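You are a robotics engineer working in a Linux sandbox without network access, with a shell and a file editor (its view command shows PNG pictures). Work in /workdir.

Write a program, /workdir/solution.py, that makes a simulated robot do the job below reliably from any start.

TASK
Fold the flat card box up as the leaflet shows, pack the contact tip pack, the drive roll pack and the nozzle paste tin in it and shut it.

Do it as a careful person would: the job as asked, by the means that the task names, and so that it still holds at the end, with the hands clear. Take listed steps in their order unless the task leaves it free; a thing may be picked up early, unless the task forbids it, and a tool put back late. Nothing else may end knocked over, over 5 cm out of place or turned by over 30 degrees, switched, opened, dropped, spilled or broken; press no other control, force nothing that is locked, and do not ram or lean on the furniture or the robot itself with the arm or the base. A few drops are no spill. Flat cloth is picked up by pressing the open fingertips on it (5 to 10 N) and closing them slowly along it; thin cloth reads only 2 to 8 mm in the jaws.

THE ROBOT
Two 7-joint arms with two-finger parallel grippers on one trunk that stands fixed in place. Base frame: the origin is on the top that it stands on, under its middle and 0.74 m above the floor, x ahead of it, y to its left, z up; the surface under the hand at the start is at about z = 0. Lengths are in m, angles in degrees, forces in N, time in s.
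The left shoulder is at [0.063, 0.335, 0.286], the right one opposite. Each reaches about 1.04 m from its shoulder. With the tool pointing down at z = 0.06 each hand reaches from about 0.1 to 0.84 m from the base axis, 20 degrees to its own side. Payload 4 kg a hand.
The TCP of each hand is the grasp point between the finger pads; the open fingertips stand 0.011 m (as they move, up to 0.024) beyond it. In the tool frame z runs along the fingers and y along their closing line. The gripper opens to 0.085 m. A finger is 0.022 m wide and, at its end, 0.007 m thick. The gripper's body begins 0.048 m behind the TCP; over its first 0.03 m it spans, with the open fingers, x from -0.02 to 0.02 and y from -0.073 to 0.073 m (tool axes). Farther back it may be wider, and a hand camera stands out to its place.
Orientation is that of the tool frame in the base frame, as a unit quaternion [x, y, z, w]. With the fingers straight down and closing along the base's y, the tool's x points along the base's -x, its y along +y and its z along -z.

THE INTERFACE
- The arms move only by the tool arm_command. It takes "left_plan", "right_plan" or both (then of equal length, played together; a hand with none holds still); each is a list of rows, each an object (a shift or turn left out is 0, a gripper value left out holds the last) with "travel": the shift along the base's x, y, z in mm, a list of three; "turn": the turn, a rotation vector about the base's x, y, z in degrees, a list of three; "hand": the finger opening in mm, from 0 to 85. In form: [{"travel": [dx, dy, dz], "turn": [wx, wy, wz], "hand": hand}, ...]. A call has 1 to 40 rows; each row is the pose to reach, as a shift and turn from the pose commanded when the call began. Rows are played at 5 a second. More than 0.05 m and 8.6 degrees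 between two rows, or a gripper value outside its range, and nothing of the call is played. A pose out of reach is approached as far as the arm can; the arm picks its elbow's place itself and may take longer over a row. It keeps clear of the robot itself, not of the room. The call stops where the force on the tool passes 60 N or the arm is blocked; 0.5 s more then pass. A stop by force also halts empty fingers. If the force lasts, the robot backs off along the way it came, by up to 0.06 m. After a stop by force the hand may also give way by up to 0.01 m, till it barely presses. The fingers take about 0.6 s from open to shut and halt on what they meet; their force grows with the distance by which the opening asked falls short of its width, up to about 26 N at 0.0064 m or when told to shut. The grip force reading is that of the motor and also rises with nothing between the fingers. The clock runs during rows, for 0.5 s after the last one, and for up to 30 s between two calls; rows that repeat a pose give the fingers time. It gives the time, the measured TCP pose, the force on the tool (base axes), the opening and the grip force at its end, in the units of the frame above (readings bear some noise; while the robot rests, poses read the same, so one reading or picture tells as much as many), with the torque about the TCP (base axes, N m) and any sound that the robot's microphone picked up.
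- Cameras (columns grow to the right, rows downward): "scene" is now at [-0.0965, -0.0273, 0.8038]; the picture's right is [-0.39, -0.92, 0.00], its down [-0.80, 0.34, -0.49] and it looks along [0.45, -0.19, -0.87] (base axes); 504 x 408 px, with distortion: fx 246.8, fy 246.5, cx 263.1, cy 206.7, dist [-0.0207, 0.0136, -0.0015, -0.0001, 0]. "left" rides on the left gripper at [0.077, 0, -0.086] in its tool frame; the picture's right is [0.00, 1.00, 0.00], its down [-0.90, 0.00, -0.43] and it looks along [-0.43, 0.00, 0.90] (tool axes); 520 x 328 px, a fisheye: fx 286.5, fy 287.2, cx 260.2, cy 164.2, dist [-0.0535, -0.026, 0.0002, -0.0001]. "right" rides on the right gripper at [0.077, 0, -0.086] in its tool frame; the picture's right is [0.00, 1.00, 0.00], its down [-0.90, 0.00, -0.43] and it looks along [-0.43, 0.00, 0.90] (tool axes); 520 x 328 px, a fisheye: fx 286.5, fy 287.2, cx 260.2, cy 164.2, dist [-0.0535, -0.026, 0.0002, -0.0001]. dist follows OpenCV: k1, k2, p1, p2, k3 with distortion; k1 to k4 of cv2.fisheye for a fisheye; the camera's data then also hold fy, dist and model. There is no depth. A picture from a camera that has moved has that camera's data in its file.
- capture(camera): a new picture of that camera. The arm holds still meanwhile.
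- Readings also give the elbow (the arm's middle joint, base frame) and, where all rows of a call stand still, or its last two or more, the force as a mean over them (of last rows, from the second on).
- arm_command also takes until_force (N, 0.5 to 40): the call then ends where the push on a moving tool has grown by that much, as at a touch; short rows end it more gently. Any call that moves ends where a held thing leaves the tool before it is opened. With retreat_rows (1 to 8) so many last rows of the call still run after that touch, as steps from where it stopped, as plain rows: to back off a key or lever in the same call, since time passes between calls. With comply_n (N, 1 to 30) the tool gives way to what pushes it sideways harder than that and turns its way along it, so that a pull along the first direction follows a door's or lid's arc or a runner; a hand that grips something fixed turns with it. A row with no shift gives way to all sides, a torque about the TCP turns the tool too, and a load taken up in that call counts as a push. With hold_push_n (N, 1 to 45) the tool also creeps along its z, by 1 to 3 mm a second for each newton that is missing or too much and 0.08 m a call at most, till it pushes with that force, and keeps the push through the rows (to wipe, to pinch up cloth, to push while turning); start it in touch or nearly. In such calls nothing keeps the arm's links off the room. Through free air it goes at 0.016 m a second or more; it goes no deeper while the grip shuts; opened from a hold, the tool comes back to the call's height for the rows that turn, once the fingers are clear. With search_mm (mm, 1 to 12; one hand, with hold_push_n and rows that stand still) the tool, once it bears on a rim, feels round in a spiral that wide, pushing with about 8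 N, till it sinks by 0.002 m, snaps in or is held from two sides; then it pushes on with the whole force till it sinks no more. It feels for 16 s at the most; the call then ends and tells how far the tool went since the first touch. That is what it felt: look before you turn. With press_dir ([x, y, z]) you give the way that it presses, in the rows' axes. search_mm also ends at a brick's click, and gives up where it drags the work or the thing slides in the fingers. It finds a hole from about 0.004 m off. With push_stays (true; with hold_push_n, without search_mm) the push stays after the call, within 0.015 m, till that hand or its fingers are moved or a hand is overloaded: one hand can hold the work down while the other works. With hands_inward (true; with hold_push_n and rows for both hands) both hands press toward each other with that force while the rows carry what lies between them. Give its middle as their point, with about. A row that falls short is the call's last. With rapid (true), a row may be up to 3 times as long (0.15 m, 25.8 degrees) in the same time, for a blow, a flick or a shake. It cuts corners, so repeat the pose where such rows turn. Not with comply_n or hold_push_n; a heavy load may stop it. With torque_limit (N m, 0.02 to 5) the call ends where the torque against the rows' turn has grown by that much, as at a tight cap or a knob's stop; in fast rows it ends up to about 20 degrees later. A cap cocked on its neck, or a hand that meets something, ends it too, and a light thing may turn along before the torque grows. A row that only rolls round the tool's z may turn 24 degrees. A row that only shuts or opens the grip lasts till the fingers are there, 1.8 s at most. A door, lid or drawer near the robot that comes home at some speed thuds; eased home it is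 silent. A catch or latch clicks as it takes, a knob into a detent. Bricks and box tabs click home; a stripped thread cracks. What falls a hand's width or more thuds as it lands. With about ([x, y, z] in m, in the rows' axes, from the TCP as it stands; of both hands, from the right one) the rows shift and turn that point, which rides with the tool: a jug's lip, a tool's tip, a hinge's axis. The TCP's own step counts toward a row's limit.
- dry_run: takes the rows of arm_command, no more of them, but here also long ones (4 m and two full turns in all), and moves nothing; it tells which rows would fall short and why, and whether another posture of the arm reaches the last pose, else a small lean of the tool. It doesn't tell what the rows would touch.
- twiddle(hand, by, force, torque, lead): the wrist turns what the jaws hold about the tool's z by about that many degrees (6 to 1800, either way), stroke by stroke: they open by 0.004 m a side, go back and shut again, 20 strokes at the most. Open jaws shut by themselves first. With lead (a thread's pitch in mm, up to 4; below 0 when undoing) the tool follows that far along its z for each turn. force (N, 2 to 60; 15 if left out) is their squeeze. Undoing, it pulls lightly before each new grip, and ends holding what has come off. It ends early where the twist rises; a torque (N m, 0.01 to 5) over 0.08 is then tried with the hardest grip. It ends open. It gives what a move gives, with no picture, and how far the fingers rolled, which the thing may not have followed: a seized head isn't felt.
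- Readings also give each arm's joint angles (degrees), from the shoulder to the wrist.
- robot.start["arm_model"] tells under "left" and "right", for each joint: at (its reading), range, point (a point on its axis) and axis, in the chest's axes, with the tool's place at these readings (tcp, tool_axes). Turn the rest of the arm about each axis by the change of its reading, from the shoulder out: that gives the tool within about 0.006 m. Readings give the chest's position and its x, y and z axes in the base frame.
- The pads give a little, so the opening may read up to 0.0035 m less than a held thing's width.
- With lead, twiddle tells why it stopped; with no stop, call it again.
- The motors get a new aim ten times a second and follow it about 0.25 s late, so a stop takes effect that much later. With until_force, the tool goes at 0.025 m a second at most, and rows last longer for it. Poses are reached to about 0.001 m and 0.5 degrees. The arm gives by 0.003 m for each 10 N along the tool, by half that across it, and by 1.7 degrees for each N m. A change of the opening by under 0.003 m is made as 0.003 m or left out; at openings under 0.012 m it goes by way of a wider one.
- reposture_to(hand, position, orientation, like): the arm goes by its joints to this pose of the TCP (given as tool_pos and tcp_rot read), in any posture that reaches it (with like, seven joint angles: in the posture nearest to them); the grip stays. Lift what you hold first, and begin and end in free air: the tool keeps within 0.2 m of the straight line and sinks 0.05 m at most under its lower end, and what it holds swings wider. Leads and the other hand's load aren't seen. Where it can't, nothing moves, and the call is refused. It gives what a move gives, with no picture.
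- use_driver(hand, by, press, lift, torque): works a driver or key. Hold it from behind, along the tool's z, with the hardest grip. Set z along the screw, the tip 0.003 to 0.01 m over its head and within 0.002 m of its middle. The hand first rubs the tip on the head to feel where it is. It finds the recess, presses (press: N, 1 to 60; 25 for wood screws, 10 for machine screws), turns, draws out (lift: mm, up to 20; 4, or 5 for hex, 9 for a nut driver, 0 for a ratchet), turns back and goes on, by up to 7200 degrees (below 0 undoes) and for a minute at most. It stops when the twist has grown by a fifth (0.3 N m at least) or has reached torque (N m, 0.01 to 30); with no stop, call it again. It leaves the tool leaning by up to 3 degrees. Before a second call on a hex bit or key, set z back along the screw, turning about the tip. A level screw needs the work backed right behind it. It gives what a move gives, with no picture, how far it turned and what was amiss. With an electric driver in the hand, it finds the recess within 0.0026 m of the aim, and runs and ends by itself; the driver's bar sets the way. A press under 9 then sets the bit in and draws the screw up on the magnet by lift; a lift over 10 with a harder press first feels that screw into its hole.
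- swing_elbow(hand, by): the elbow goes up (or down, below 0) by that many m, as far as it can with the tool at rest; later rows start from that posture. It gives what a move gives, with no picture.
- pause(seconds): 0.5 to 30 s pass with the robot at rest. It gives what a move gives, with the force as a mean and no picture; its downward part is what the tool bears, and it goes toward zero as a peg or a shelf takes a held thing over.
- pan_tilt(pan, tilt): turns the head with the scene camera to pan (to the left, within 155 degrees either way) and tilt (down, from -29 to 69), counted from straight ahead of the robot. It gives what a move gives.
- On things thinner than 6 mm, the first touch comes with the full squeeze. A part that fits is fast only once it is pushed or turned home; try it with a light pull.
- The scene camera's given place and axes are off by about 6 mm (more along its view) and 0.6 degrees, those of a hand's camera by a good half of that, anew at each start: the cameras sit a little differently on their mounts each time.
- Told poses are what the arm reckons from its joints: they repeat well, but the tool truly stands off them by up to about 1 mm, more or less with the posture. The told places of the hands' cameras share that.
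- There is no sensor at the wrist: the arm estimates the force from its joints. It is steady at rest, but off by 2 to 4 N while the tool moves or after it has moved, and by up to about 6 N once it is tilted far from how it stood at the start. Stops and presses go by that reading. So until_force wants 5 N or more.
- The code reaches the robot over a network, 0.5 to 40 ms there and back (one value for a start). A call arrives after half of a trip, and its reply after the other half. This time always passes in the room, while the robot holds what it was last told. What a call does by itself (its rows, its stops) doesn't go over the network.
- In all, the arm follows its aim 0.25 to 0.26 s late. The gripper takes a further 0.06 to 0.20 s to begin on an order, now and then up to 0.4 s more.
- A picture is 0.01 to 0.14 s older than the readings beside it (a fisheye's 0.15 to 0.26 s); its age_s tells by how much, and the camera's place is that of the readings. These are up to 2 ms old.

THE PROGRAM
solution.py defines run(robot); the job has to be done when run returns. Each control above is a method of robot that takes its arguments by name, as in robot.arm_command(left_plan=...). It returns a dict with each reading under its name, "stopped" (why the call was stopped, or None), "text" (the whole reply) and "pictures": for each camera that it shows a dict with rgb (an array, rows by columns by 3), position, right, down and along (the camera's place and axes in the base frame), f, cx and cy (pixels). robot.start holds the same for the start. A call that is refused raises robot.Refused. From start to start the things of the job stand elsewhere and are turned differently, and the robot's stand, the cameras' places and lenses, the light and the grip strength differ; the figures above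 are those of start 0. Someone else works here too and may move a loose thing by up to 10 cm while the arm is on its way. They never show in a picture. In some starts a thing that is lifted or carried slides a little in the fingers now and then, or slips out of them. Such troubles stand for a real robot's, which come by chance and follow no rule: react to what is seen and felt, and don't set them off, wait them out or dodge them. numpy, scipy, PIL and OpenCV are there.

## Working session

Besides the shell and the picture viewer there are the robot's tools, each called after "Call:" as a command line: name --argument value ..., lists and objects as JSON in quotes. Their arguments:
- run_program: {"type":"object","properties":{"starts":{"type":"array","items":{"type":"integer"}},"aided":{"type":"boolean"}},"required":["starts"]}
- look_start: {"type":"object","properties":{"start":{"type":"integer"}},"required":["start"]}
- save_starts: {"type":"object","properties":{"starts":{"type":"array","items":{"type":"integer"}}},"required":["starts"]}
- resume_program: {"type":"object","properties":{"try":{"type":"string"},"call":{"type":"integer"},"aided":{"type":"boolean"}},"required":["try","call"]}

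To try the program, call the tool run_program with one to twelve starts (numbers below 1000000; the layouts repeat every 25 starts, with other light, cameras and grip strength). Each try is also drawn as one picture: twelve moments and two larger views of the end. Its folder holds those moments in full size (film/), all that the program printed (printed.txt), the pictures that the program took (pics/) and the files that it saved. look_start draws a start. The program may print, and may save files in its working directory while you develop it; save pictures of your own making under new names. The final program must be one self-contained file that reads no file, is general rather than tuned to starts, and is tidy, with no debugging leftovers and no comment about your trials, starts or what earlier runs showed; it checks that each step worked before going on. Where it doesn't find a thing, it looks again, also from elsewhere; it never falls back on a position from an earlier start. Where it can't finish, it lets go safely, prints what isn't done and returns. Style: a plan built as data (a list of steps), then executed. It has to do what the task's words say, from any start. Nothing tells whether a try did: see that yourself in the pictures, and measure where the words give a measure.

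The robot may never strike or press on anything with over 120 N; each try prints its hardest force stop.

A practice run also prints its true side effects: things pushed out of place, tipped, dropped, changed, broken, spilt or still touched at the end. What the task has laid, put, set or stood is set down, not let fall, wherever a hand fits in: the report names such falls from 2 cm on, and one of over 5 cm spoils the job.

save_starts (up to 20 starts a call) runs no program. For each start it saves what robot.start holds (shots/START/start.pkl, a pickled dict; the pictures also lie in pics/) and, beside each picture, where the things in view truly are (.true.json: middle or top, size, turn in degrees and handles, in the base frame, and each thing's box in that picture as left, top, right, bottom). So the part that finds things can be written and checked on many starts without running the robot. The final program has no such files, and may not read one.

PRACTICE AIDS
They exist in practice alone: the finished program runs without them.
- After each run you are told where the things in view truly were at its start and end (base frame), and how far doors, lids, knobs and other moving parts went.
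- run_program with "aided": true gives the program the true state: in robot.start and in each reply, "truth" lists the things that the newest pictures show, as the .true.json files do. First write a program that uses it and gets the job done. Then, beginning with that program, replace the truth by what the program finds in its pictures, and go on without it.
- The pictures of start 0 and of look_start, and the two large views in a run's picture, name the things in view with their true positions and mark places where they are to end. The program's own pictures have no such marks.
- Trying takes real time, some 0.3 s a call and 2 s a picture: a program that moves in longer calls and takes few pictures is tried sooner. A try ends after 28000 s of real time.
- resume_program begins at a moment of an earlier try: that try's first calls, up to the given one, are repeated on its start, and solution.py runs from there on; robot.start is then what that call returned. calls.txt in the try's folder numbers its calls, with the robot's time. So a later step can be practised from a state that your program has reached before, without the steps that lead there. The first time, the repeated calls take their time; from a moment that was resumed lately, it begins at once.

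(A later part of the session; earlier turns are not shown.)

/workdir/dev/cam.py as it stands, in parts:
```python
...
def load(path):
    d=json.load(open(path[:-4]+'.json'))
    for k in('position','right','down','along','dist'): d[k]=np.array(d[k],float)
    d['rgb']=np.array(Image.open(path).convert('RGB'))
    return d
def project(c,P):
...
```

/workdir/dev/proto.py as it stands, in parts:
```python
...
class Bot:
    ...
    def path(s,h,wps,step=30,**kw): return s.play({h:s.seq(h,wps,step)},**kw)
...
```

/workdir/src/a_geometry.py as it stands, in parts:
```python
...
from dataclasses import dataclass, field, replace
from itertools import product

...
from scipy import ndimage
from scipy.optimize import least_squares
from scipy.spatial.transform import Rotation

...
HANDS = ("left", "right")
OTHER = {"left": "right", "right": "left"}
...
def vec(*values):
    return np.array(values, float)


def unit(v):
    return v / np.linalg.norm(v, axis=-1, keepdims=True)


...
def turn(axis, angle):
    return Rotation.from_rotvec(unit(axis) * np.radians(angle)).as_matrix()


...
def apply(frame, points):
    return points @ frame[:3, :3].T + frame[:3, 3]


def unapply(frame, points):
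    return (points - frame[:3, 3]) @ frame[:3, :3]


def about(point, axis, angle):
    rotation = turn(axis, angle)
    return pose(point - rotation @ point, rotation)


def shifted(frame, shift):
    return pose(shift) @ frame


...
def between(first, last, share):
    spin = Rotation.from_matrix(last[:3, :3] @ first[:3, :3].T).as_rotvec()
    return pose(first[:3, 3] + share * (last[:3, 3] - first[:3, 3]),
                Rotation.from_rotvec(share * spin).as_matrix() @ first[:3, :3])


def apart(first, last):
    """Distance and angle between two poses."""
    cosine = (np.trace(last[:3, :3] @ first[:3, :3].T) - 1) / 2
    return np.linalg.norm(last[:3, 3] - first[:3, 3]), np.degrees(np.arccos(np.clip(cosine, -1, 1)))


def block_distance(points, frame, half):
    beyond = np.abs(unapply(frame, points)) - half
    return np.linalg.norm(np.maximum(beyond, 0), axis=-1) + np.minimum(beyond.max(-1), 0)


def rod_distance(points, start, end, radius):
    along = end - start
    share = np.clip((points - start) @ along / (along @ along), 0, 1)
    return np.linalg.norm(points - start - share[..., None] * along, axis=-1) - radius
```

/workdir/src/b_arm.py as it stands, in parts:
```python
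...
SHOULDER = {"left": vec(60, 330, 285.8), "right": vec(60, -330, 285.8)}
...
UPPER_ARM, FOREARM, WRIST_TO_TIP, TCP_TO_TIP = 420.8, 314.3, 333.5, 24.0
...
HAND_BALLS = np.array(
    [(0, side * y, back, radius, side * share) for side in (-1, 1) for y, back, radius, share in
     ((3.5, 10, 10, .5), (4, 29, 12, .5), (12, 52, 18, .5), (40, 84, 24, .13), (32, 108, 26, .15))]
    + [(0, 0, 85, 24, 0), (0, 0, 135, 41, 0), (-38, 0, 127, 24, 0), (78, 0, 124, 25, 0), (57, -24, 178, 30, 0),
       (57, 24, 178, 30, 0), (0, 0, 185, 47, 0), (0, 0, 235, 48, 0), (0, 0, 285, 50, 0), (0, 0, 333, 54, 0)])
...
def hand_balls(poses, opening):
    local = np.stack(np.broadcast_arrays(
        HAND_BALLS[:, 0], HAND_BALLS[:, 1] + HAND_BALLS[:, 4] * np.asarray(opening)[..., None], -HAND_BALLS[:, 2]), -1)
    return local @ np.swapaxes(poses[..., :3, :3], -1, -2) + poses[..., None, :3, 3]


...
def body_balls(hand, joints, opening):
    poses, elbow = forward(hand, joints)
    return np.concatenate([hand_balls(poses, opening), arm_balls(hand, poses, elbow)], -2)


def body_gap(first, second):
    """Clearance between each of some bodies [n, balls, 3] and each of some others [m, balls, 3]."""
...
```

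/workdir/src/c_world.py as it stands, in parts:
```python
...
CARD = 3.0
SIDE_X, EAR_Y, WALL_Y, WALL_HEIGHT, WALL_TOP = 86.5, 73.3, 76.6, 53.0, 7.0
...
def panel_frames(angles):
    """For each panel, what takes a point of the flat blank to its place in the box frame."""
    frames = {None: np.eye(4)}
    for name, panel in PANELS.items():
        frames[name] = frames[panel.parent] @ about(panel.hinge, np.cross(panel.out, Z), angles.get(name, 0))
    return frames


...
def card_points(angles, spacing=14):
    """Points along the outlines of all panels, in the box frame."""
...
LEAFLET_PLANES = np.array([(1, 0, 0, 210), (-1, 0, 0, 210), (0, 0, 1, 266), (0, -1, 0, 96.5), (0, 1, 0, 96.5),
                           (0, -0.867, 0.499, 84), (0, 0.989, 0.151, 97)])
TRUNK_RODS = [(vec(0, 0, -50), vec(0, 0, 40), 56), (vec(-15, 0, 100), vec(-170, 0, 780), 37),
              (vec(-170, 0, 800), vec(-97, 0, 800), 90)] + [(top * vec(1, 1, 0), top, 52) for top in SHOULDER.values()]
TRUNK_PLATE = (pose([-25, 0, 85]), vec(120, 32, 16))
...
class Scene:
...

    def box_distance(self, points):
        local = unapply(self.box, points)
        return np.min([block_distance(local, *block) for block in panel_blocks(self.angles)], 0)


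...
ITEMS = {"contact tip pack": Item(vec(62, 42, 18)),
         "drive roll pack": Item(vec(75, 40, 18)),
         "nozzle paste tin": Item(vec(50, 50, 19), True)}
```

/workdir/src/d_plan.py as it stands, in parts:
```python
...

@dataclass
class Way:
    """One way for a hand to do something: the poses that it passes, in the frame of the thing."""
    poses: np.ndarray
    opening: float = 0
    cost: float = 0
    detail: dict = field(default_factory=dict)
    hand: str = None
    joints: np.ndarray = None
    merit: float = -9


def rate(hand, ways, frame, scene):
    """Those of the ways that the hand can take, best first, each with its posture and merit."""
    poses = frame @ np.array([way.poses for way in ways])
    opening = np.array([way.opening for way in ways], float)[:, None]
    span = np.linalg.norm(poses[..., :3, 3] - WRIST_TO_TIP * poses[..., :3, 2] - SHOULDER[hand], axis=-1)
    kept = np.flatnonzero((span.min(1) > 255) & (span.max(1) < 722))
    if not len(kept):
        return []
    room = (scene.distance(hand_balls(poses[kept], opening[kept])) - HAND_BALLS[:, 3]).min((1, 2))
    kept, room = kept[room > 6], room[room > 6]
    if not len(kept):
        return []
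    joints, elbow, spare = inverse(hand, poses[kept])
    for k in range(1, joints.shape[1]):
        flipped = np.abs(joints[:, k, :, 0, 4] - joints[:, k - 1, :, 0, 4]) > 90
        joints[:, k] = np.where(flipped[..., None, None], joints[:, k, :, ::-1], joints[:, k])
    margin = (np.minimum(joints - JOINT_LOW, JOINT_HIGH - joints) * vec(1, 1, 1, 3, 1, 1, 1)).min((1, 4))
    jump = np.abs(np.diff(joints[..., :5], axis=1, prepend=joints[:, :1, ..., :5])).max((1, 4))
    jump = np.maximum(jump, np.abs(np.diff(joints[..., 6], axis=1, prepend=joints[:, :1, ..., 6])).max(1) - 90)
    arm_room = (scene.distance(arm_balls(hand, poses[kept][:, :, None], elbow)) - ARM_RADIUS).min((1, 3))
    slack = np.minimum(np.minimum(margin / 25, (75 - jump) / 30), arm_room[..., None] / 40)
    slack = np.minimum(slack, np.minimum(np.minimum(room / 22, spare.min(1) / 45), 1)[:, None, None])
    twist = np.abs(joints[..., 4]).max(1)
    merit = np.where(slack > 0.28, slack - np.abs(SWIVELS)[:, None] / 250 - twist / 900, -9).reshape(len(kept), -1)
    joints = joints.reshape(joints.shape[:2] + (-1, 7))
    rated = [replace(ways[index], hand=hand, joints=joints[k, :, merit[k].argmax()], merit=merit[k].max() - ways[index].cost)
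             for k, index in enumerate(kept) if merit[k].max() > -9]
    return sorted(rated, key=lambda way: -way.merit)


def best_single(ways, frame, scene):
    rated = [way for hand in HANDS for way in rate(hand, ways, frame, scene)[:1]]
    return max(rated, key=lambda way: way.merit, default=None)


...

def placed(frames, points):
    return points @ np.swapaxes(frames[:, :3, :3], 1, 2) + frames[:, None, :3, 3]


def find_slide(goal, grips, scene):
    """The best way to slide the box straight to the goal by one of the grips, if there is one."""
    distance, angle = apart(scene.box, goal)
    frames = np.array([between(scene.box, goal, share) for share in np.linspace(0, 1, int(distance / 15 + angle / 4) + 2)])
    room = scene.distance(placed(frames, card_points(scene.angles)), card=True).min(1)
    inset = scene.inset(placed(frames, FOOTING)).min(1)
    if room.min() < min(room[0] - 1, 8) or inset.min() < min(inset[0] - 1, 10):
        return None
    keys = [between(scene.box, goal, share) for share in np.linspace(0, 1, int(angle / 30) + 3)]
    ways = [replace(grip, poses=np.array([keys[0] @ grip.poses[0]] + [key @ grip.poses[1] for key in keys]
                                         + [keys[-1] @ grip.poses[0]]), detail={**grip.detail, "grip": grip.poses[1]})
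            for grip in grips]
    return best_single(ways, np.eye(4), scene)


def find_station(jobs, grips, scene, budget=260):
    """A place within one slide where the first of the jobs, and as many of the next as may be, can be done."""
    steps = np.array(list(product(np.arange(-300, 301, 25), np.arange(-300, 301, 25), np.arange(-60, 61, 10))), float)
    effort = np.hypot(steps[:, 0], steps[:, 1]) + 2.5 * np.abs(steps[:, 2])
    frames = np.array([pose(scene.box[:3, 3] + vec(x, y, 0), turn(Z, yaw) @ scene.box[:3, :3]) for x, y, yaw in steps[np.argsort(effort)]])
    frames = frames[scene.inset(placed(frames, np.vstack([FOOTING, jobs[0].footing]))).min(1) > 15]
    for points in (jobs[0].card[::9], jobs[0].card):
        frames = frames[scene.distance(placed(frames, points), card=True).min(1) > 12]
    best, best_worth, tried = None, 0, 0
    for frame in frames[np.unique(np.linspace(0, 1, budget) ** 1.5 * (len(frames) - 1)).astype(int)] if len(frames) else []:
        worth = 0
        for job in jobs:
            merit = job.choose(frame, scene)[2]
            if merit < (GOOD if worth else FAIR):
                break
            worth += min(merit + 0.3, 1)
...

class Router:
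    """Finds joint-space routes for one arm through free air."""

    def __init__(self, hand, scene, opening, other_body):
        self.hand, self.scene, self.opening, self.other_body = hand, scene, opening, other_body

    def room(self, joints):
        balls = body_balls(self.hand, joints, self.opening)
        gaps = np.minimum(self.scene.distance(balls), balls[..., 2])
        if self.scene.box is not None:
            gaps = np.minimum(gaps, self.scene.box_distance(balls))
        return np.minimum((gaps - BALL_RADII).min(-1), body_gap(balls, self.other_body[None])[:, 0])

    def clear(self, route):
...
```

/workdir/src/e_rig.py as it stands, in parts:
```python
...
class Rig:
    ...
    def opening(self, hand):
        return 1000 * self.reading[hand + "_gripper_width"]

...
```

View /workdir/pics/v.png

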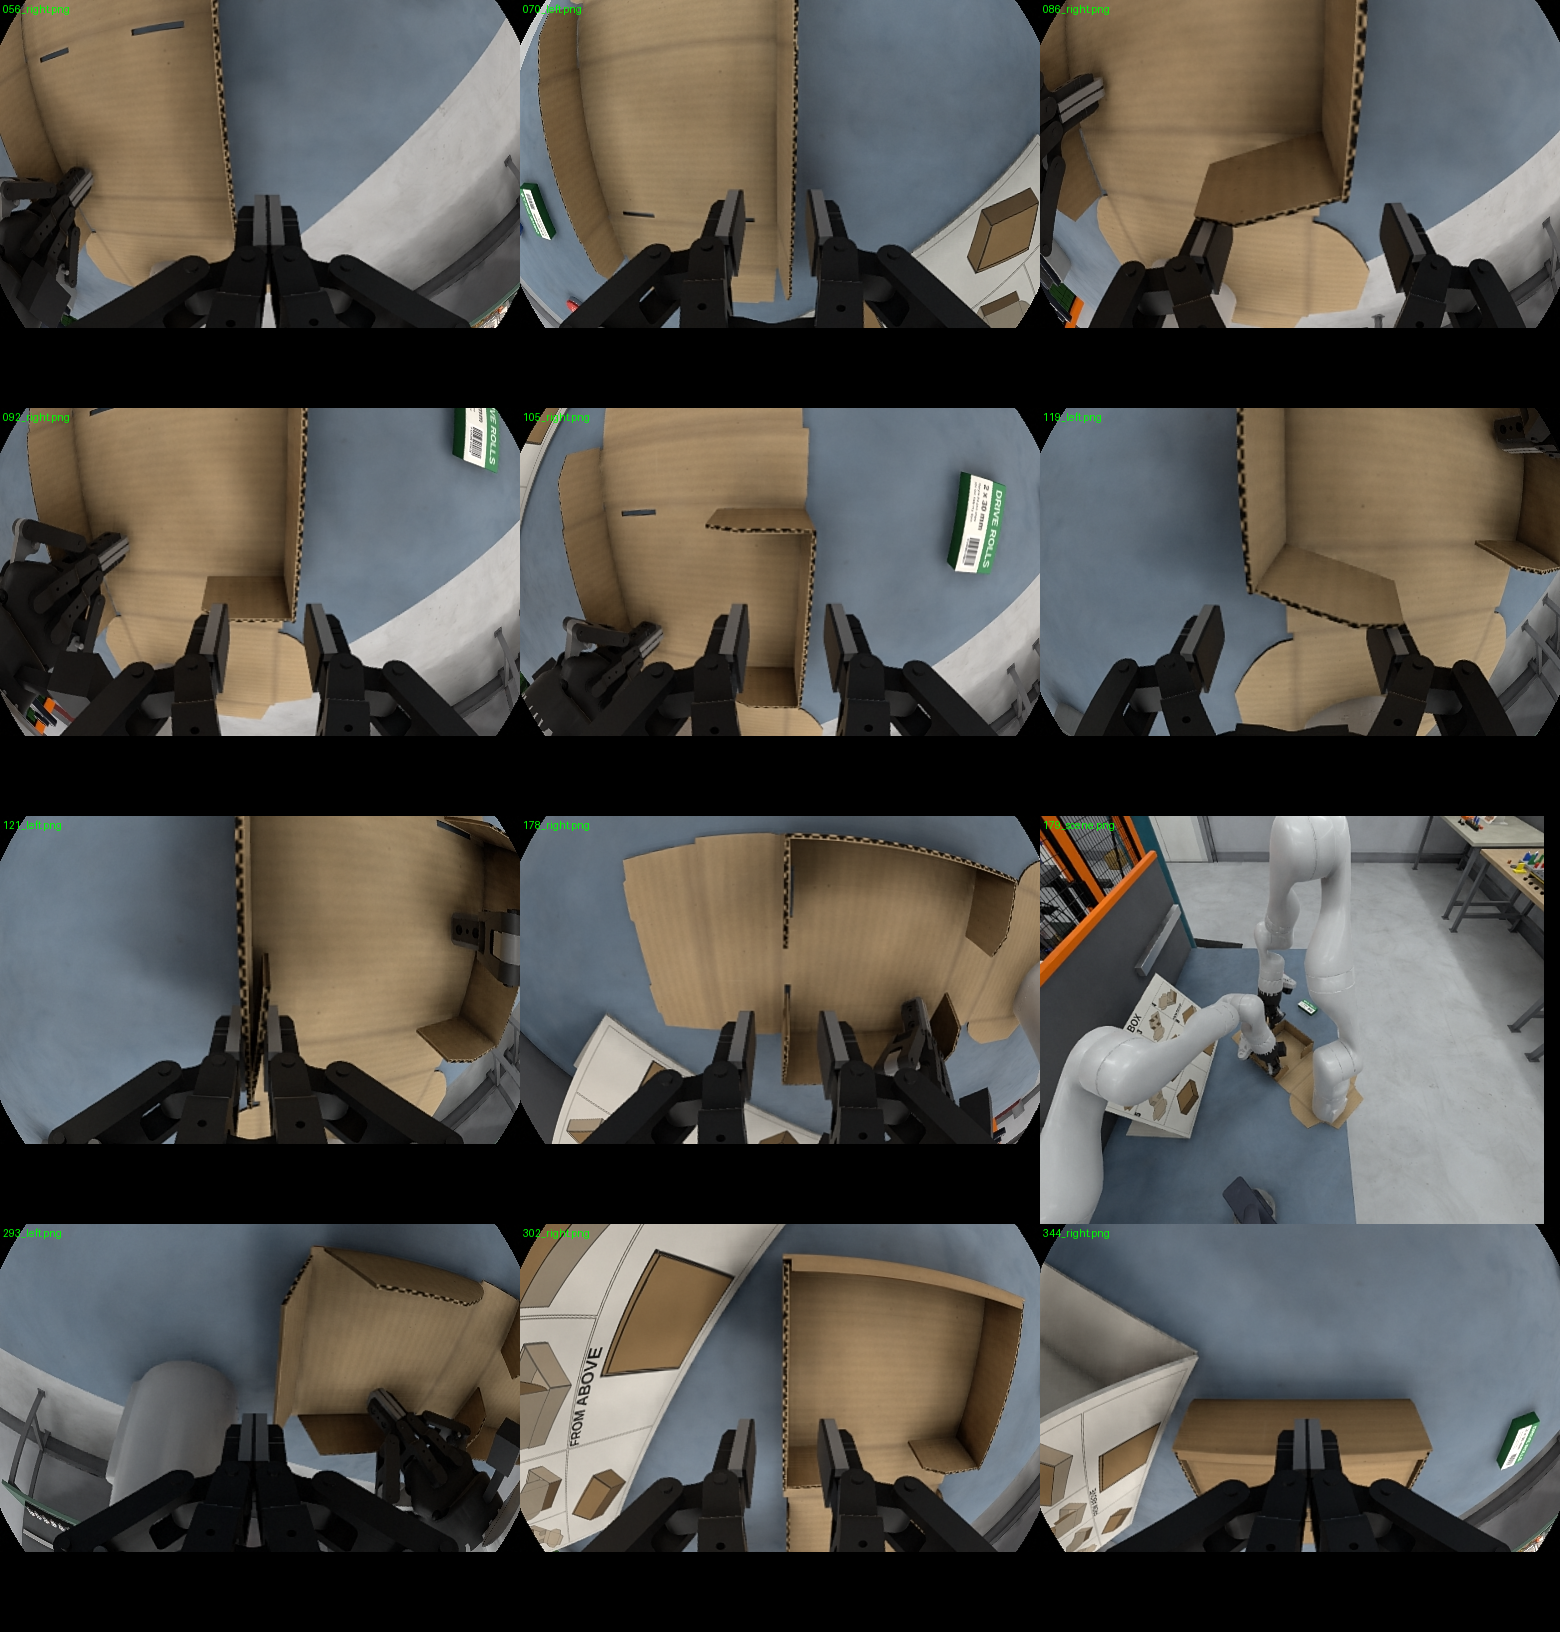

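```bash
cd /workdir; cp -r src src_v1
python3 - <<'E'
import sys,glob,numpy as np,cv2
sys.path.insert(0,'dev'); from cam import *
out=[]
for f in ('runs/061_start0/pics/006_scene.png','runs/061_start0/pics/008_scene.png'):
    c=load(f); U,Zz=np.meshgrid(np.arange(-.7,1.1,.0015),np.arange(.5,-.03,-.0015)); v=.45
    P=np.stack([(U+v)/2**.5,(v-U)/2**.5,Zz],-1); uv=project(c,P).astype(np.float32); im=cv2.remap(c['rgb'],uv[...,0],uv[...,1],cv2.INTER_CUBIC)
    for z in range(0,5): im[int((.5-z/10)/.0015),::4]=255
    for u in range(-6,11,2): im[::4,int((u/10+.7)/.0015)]=255
    out.append(im)
cv2.imwrite('pics/v.png',np.vstack(out)[...,::-1])
E
```

```text
(no output)
```

View /workdir/pics/v.png

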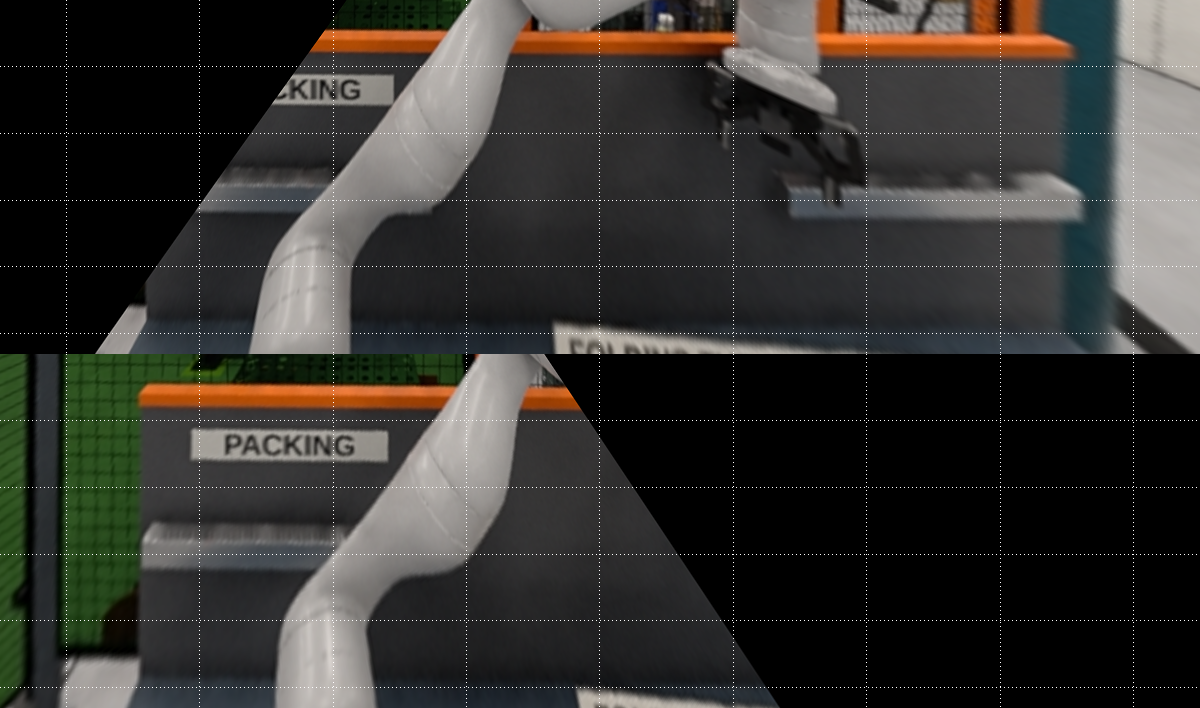

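```bash
cd /workdir; python3 - <<'E'
import re
def sub(path,old,new,count=1):
    s=open(path).read(); assert old in s,(path,old); open(path,'w').write(s.replace(old,new,count))
sub('src/a_geometry.py','''def block_distance(points, frame, half):
    beyond = np.abs(unapply(frame, points)) - half
    return np.linalg.norm(np.maximum(beyond, 0), axis=-1) + np.minimum(beyond.max(-1), 0)


def rod_distance(points, start, end, radius):
    along = end - start
    share = np.clip((points - start) @ along / (along @ along), 0, 1)
    return np.linalg.norm(points - start - share[..., None] * along, axis=-1) - radius
''','''def placed(frames, points):
    """The points [m, 3] in each of the frames [n, 4, 4]."""
    return points @ np.swapaxes(frames[:, :3, :3], 1, 2) + frames[:, None, :3, 3]


def grid_frames(origin, xs, ys, yaws):
    """The origin, shifted and turned about itself in all combinations."""
    x, y, yaw = np.meshgrid(xs, ys, np.radians(yaws), indexing="ij")
    frames = np.tile(np.eye(4), x.shape + (1, 1))
    frames[..., :3, :3], frames[..., 0, 3], frames[..., 1, 3] = spin_matrix(yaw, 0, 1), x, y
    return origin @ frames


def spin_matrix(angle, i, j):
    """Rotations from one axis toward another, by angles in radians."""
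    result = np.zeros(np.shape(angle) + (3, 3))
    result[..., 3 - i - j, 3 - i - j] = 1
    result[..., i, i] = result[..., j, j] = np.cos(angle)
    result[..., j, i] = np.sin(angle)
    result[..., i, j] = -np.sin(angle)
    return result


def block_distance(points, frame, half):
    beyond = np.abs(unapply(frame, points)) - half
    largest = np.maximum(np.maximum(beyond[..., 0], beyond[..., 1]), beyond[..., 2])
    return norm(np.maximum(beyond, 0)) + np.minimum(largest, 0)


def rod_distance(points, start, end, radius):
    along, offset = end - start, points - start
    share = np.clip(offset @ along / (along @ along), 0, 1)
    return norm(offset - share[..., None] * along) - radius
''')
sub('src/a_geometry.py','''def unit(v):
    return v / np.linalg.norm(v, axis=-1, keepdims=True)
''','''def norm(v):
    return np.sqrt(np.einsum("...i,...i", v, v))


def unit(v):
    return v / norm(v)[..., None]
''')
sub('src/a_geometry.py','return Rotation.from_rotvec(unit(axis) * np.radians(angle)).as_matrix()','return cv2.Rodrigues(unit(axis) * np.radians(angle))[0]')
sub('src/a_geometry.py','from itertools import product','from functools import cached_property\nfrom itertools import product')
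sub('src/a_geometry.py','from scipy.optimize import least_squares\n','')
s=open('src/b_arm.py').read()
s=re.sub(r'def spin_matrix\(angle, i, j\):.*?return result\n\n\n','',s,flags=re.S,count=1)
open('src/b_arm.py','w').write(s)
sub('src/c_world.py','frames = {None: np.eye(4)}','frames = {None: about(WALL_Y * Y, -X, angles.get("tilt", 0))}')
s=open('src/c_world.py').read()
a=s.index('@dataclass\nclass Scene'); b=s.index('    def box_distance')
s=s[:a]+'''@dataclass
class Scene:
    """What is known of the bench and the things on it."""
    bench: np.ndarray = None         # its frame, with y toward the back wall
    bench_half: np.ndarray = None
    leaflet: np.ndarray = None
    box: np.ndarray = None
    angles: dict = field(default_factory=dict)
    items: dict = field(default_factory=dict)

    def inset(self, points):
        """How far inside the bench's edges the points are."""
        local = np.abs(unapply(self.bench, points))
        return np.minimum(self.bench_half[0] - local[..., 0], self.bench_half[1] - local[..., 1])

    def distance(self, points, card=False):
        """From the points to the trunk, the back wall, the leaflet and the items. Flat card slides under the trunk."""
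        gaps = [rod_distance(points, *rod) for rod in TRUNK_RODS] + [block_distance(points, *TRUNK_PLATE)]
        if card:
            gaps = [np.where(points[..., 2] < CARD, 99, np.min(gaps, 0))]
        rail = np.interp(points[..., 2], (140, 190, 260, 310), (8, 45, 45, 8))
        gaps.append(self.bench_half[1] - rail - unapply(self.bench, points)[..., 1])
        local = unapply(self.leaflet, points)
        gaps.append(np.max([local @ plane[:3] - plane[3] for plane in LEAFLET_PLANES], 0))
        gaps += [block_distance(points, frame, ITEMS[name].size * vec(.5, .5, 1)) for name, frame in self.items.items()]
        return np.min(gaps, 0)

'''+s[b:]
open('src/c_world.py','w').write(s)

s=open('src/d_plan.py').read()
a=s.index('def best_single'); b=s.index('class Router')
s=s[:a]+'''def best_single(ways, frame, scene, hands=HANDS):
    rated = [way for hand in hands for way in rate(hand, ways, frame, scene)[:1]]
    return max(rated, key=lambda way: way.merit, default=None)


@dataclass
class Choice:
    work: Way = None
    hold: Way = None
    merit: float = -9


def best_pair(works, holds, frame, scene):
    """The best working way and holding way that are in line and leave room for each other."""
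    best = Choice()
    for hand in HANDS:
        workers = rate(hand, works, frame, scene)[:12]
        holders = rate(OTHER[hand], holds, frame, scene) if workers and workers[0].merit > best.merit else []
        if not holders:
            continue
        held = body_balls(OTHER[hand], np.array([way.joints[-1] for way in holders]), 0)
        spots, merits = np.array([way.poses[1][:3, 3] for way in holders]), np.array([way.merit for way in holders])
        for work in workers:
            aside = np.abs(unapply(work.detail["frame"], spots)[:, 1]) if "frame" in work.detail else 0 * merits
            fit = np.flatnonzero((aside < 16) & (merits + 0.1 > best.merit))[:120]
            if work.merit > best.merit and len(fit):
                gap = body_gap(body_balls(hand, work.joints, work.opening), held[fit]).min(0)
                merit = np.minimum(np.minimum(work.merit, merits[fit] + 0.1), gap / 30) + 0.05 * (merits[fit] - 1)
                merit[gap < 9] = -9
                if merit.max() > best.merit:
                    best = Choice(work, holders[fit[merit.argmax()]], merit.max())
    return best


GOOD, FAIR = 0.42, 0.08
FOOTING = np.array([(-45, -40, 0), (45, -40, 0), (-45, 50, 0), (45, 50, 0), (0, 95, 0)], float)


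@dataclass
class Job:
    """A piece of work on the box: its ways, the holds that go with it and the shapes that the box takes."""
    works: list
    holds: list
    states: list
    footing: np.ndarray = field(default_factory=lambda: FOOTING)
    hands: tuple = HANDS

    @cached_property
    def card(self):
        return np.unique(np.vstack([card_points(angles, 20) for angles in self.states]).round(), axis=0)

    def choose(self, box, scene):
        raised = self.card[self.card[:, 2] > CARD]
        if scene.distance(apply(box, raised)).min() < 5 or scene.inset(apply(box, self.footing)).min() < 0:
            return Choice()
        if self.holds:
            return best_pair(self.works, self.holds, box, scene)
        work = best_single(self.works, box, scene, self.hands)
        return Choice(work, None, work.merit) if work else Choice()


def find_slide(start, goal, grips, scene):
    """The best way to slide the box straight from one place to another by one of the grips, if there is one."""
    distance, angle = apart(start, goal)
    frames = np.array([between(start, goal, share) for share in np.linspace(0, 1, int(distance / 12 + angle / 3) + 2)])
    room = scene.distance(placed(frames, card_points(scene.angles)), card=True)
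    inset = scene.inset(placed(frames, FOOTING)).min(1)
    if (room < np.minimum(room[0] - 2, 5)).any() or inset.min() < min(inset[0] - 2, 8):
        return None
    keys = [between(start, goal, share) for share in np.linspace(0, 1, int(angle / 30 + distance / 120) + 3)]
    ways = [replace(grip, poses=np.array([keys[0] @ grip.poses[0]] + [key @ grip.poses[1] for key in keys]
                                         + [keys[-1] @ grip.poses[0]]), detail={"grip": grip.poses[1], "goal": goal})
            for grip in grips]
    best = best_single(ways, np.eye(4), scene)
    return best if best and best.merit > FAIR else None


class Stations:
    """The places to which the box could be slid, on a grid of x, y and yaw around where it lies."""
    PITCH = 15
    # A rough hand: x, distance behind the tip and radius of its balls; the last is the wrist.
    BALLS = np.array([(0, 30, 16), (0, 110, 52), (66, 150, 42), (0, WRIST_TO_TIP, 54)])

    def __init__(self, scene, grips, turning):
        self.scene, self.grips = scene, grips
        self.corner = shifted(scene.bench, -scene.bench[:3, :2] @ (scene.bench_half + 90))
        cells = np.mgrid[tuple(slice(0, size, self.PITCH) for size in (*(2 * scene.bench_half + 180), 380))]
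        self.field = scene.distance(apply(self.corner, np.moveaxis(cells, 0, -1)), card=True)
        steps = np.arange(-550, 551, 22)
        frames = grid_frames(scene.box, steps, steps, np.arange(0, 360 if turning else 1, 9))
        self.shape, self.frames = frames.shape[:3], frames.reshape(-1, 4, 4)
        self.start = np.ravel_multi_index((len(steps) // 2, len(steps) // 2, 0), self.shape)

        inset = scene.inset(placed(self.frames, FOOTING)).min(1)
        nodes = np.flatnonzero(inset >= min(inset[self.start] - 1, 10))
        room = self.room(nodes, card_points(scene.angles, 30))
        free = room >= min(room[nodes == self.start][0] - 1, 6)
        nodes, room = nodes[free], room[free]
        movable = np.max([self.promise(hand, grips, nodes) for hand in HANDS], 0) > 0.25
        toll = np.full(len(self.frames), np.inf)
        toll[nodes[movable]] = 1 + np.clip((30 - room[movable]) / 10, 0, 3)
        self.effort = np.full(len(self.frames), np.inf)
        self.effort[self.start] = 0
        for _ in range(90):
            nearest = ndimage.minimum_filter(self.effort.reshape(self.shape), 3, mode=("nearest", "nearest", "wrap"))
            self.effort = np.minimum(self.effort, nearest.ravel() + toll)

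    def gaps(self, points):
        cells = np.moveaxis(unapply(self.corner, points), -1, 0) / self.PITCH
        return ndimage.map_coordinates(self.field, cells, order=1, mode="nearest")

    def room(self, nodes, points):
        return np.concatenate([self.gaps(placed(self.frames[part], points)).min(1)
                               for part in np.array_split(nodes, len(nodes) // 2000 + 1)])

    def promise(self, hand, ways, nodes):
        """A quick guess at the merit of the hand's best way at each of the nodes."""
        best = np.zeros(len(nodes))
        for index in np.random.default_rng(0).permutation(len(ways))[:14]:
            way = ways[index]
            balls = placed(way.poses[1::2], np.column_stack([self.BALLS[:, 0], 0 * self.BALLS[:, 0], -self.BALLS[:, 1]]))
            span = norm(placed(self.frames[nodes], balls[:, -1]) - SHOULDER[hand])
            merit = np.minimum(np.minimum(span.min(1) - 250, 735 - span.max(1)) / 45, 1) - way.cost
            better = np.flatnonzero(merit > best)
            room = self.gaps(placed(self.frames[nodes[better]], balls.reshape(-1, 3))) - np.tile(self.BALLS[:, 2], len(balls))
            best[better] = np.maximum(best[better], np.minimum(merit[better], room.min(1) / 22))
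        return best

    def prospect(self, job, nodes):
        """The same for a whole job."""
        merit = np.zeros(len(nodes))
        able = np.flatnonzero(self.scene.inset(placed(self.frames[nodes], np.vstack([FOOTING, job.footing]))).min(1) > 8)
        able = able[self.room(nodes[able], job.card[job.card[:, 2] > CARD][::7]) > 8]
        for hand in job.hands:
            work = self.promise(hand, job.works, nodes[able])
            fit, work = able[work > 0], work[work > 0]
            hold = self.promise(OTHER[hand], job.holds, nodes[fit]) if job.holds else 1
            merit[fit] = np.maximum(merit[fit], np.minimum(work, hold + 0.15))
        return np.minimum(merit, 0.8)

    def slides(self, node):
        """Straight slides that lead to the node, if there are any."""
        path, moves = [node], np.array(list(product((0, -1, 1), repeat=3)))
        while path[-1] != self.start:
            around = np.ravel_multi_index((np.unravel_index(path[-1], self.shape) + moves).T, self.shape, ("clip", "clip", "wrap"))
            path.append(around[self.effort[around].argmin()])
        slides, done = [], len(path) - 1
        while done > 0:
            for ahead in np.unique(np.linspace(0, done - 1, 8).astype(int)):
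                slide = find_slide(self.frames[path[done]], self.frames[path[ahead]], self.grips, self.scene)
                if slide:
                    break
            else:
                return None
            slides, done = slides + [slide], ahead
        return slides

    def find(self, jobs, later, least):
        """Slides to a place where one of the jobs has more than the least merit and the others are likely to."""
        nodes = np.flatnonzero(np.isfinite(self.effort))
        prospects = np.array([self.prospect(job, nodes) for job in jobs])
        nodes, prospects = nodes[prospects.max(0) > 0.2], prospects[:, prospects.max(0) > 0.2]
        if not len(nodes):
            return None
        rank = (prospects.max(0) + prospects.sum(0) + 0.5 * sum(self.prospect(job, nodes) for job in later)
                - self.effort[nodes] / 40)
        cells, best = np.array(np.unravel_index(nodes, self.shape)).T, None
        for attempt in range(70):
            k = rank.argmax()
            merit = max(jobs[j].choose(self.frames[nodes[k]], self.scene).merit for j in np.argsort(-prospects[:, k])[:2])
            slides = self.slides(nodes[k]) if merit > least else None
            if slides:
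                best, least = slides, merit + 0.05
            if best and (least > GOOD + 0.15 or (least > GOOD and attempt > 20)):
                break
            rank -= 0.5 * (np.abs(cells - cells[k]).max(1) <= 1) + 0.1 * (np.abs(cells - cells[k]).max(1) <= 3)
            rank[k] = -np.inf
        return best


'''+s[b:]
s=s.replace('''    room = (scene.distance(hand_balls(poses[kept], opening[kept])) - HAND_BALLS[:, 3]).min((1, 2))
''','''    room = (scene.distance(hand_balls(poses[kept], opening[kept])) - HAND_BALLS[:, 3]).min((1, 2))
    tips = poses[kept][..., :3, 3]
    room = np.minimum(room, np.where(tips[..., 2] < 2 * CARD, scene.inset(tips) - 6, np.inf).min(1))
''')
s=s.replace('span = np.linalg.norm(poses[..., :3, 3] - WRIST_TO_TIP * poses[..., :3, 2] - SHOULDER[hand], axis=-1)','span = norm(poses[..., :3, 3] - WRIST_TO_TIP * poses[..., :3, 2] - SHOULDER[hand])')
s=s.replace('''        gaps = np.minimum(self.scene.distance(balls), balls[..., 2])
        if self.scene.box is not None:
            gaps = np.minimum(gaps, self.scene.box_distance(balls))
''','''        gaps = np.minimum(self.scene.distance(balls), balls[..., 2])
        if self.scene.box is not None:
            low = balls[..., 2] < 330
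            gaps[low] = np.minimum(gaps[low], self.scene.box_distance(balls[low]))
''')
open('src/d_plan.py','w').write(s)
E
grep -n "def log_reply" -A3 dev/debug.py | head; sed -n 1,20p runs/060_start12/printed.txt; grep -h '!' runs/03[78]_start12/printed.txt | sort | uniq -c | sort -rn | head
```

```text
2:def log_reply(rig,o):
3-    import json
4-    if type(rig.robot).__name__!='Mock':
5-        with open('contact.txt','a') as f:
slide right 0.92 [24.5  5.2  0. ] 0
  look slid Lbear=92 Lside=90 Lwing=91 MOVED [-0.1 -4.1] 0 tilt 0 Rbear=93 Rside=90 Rwing=90 back=8 flap=65 front=90 inner=98 lid=12 top=81
pair 0.67 left [ -0.  299.6  23.1] [-0.4  0.  -0.9] hold [  0. -81.  54.] [ 0.   0.4 -0.9]
ledge r t=525.7 tip=[  0.4 -80.4  53.8] err=[ 0.7 -0.8  4.5] F=[ 3.7 -1.  10.6] w=0.0
pushed l t=538.9 tip=[-0.1 46.8 88.3] err=[-0.1  0.4  0.4] F=[ 1.3 -0.1  0.3] w=0.0
pushed r t=538.9 tip=[  0.3 -80.8  53.7] err=[ 0.5 -1.2  4.4] F=[ 2.3 -2.2  8.7] w=0.0
  look pushed back=90 flap=66 lid=52
ready l t=542.6 tip=[-0.1 41.8 81.7] err=[-0.1 -0.2  0.6] F=[ 0.9 -1.2  1.1] w=0.0
ready r t=542.6 tip=[  -0.1 -111.7   84.5] err=[-0.1 -0.2  0.1] F=[ 0.9 -0.9 -0.2] w=0.0
  look ready back=90 flap=66 lid=60
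tucked l t=546.5 tip=[ 0.2 42.2 81.1] err=[0.2 0.2 0.1] F=[ 1.4 -0.6 -0.9] w=0.0
tucked r t=546.5 tip=[  0.  -72.8  59.2] err=[ 0.  -0.3 -0.2] F=[-0.  -2.4  1.1] w=0.0
  look tucked back=90 flap=102 lid=62
in l t=549.1 tip=[-1.1 36.5 72.8] err=[-1.1 -0.6  4.5] F=[1.3 0.5 4.1] w=0.0
in r t=549.1 tip=[  0.1 -73.1  58.9] err=[ 0.1 -0.6 -0.5] F=[-0.9 -2.5  0.1] w=0.0
  look in MOVED [-0.6 -2.2] 0 tilt 0 back=90 flap=109 lid=71
let go l t=551.3 tip=[-0.9 36.3 71.7] err=[-0.9 -0.7  3.4] F=[0.6 0.  3.1] w=0.0
let go r t=551.3 tip=[  -0.  -117.2   73.4] err=[-0.   0.1  0.7] F=[ 0.2 -0.3  1. ] w=0.0
  look let go MOVED [-0.6 -2.2] 0 tilt 0 back=90 flap=98 lid=73
home l t=555.4 tip=[ 0.1 36.1 55.1] err=[-1.3 -0.9  6.1] F=[0.4 1.2 6.4] w=0.0
      1    ! heard: click, click
```

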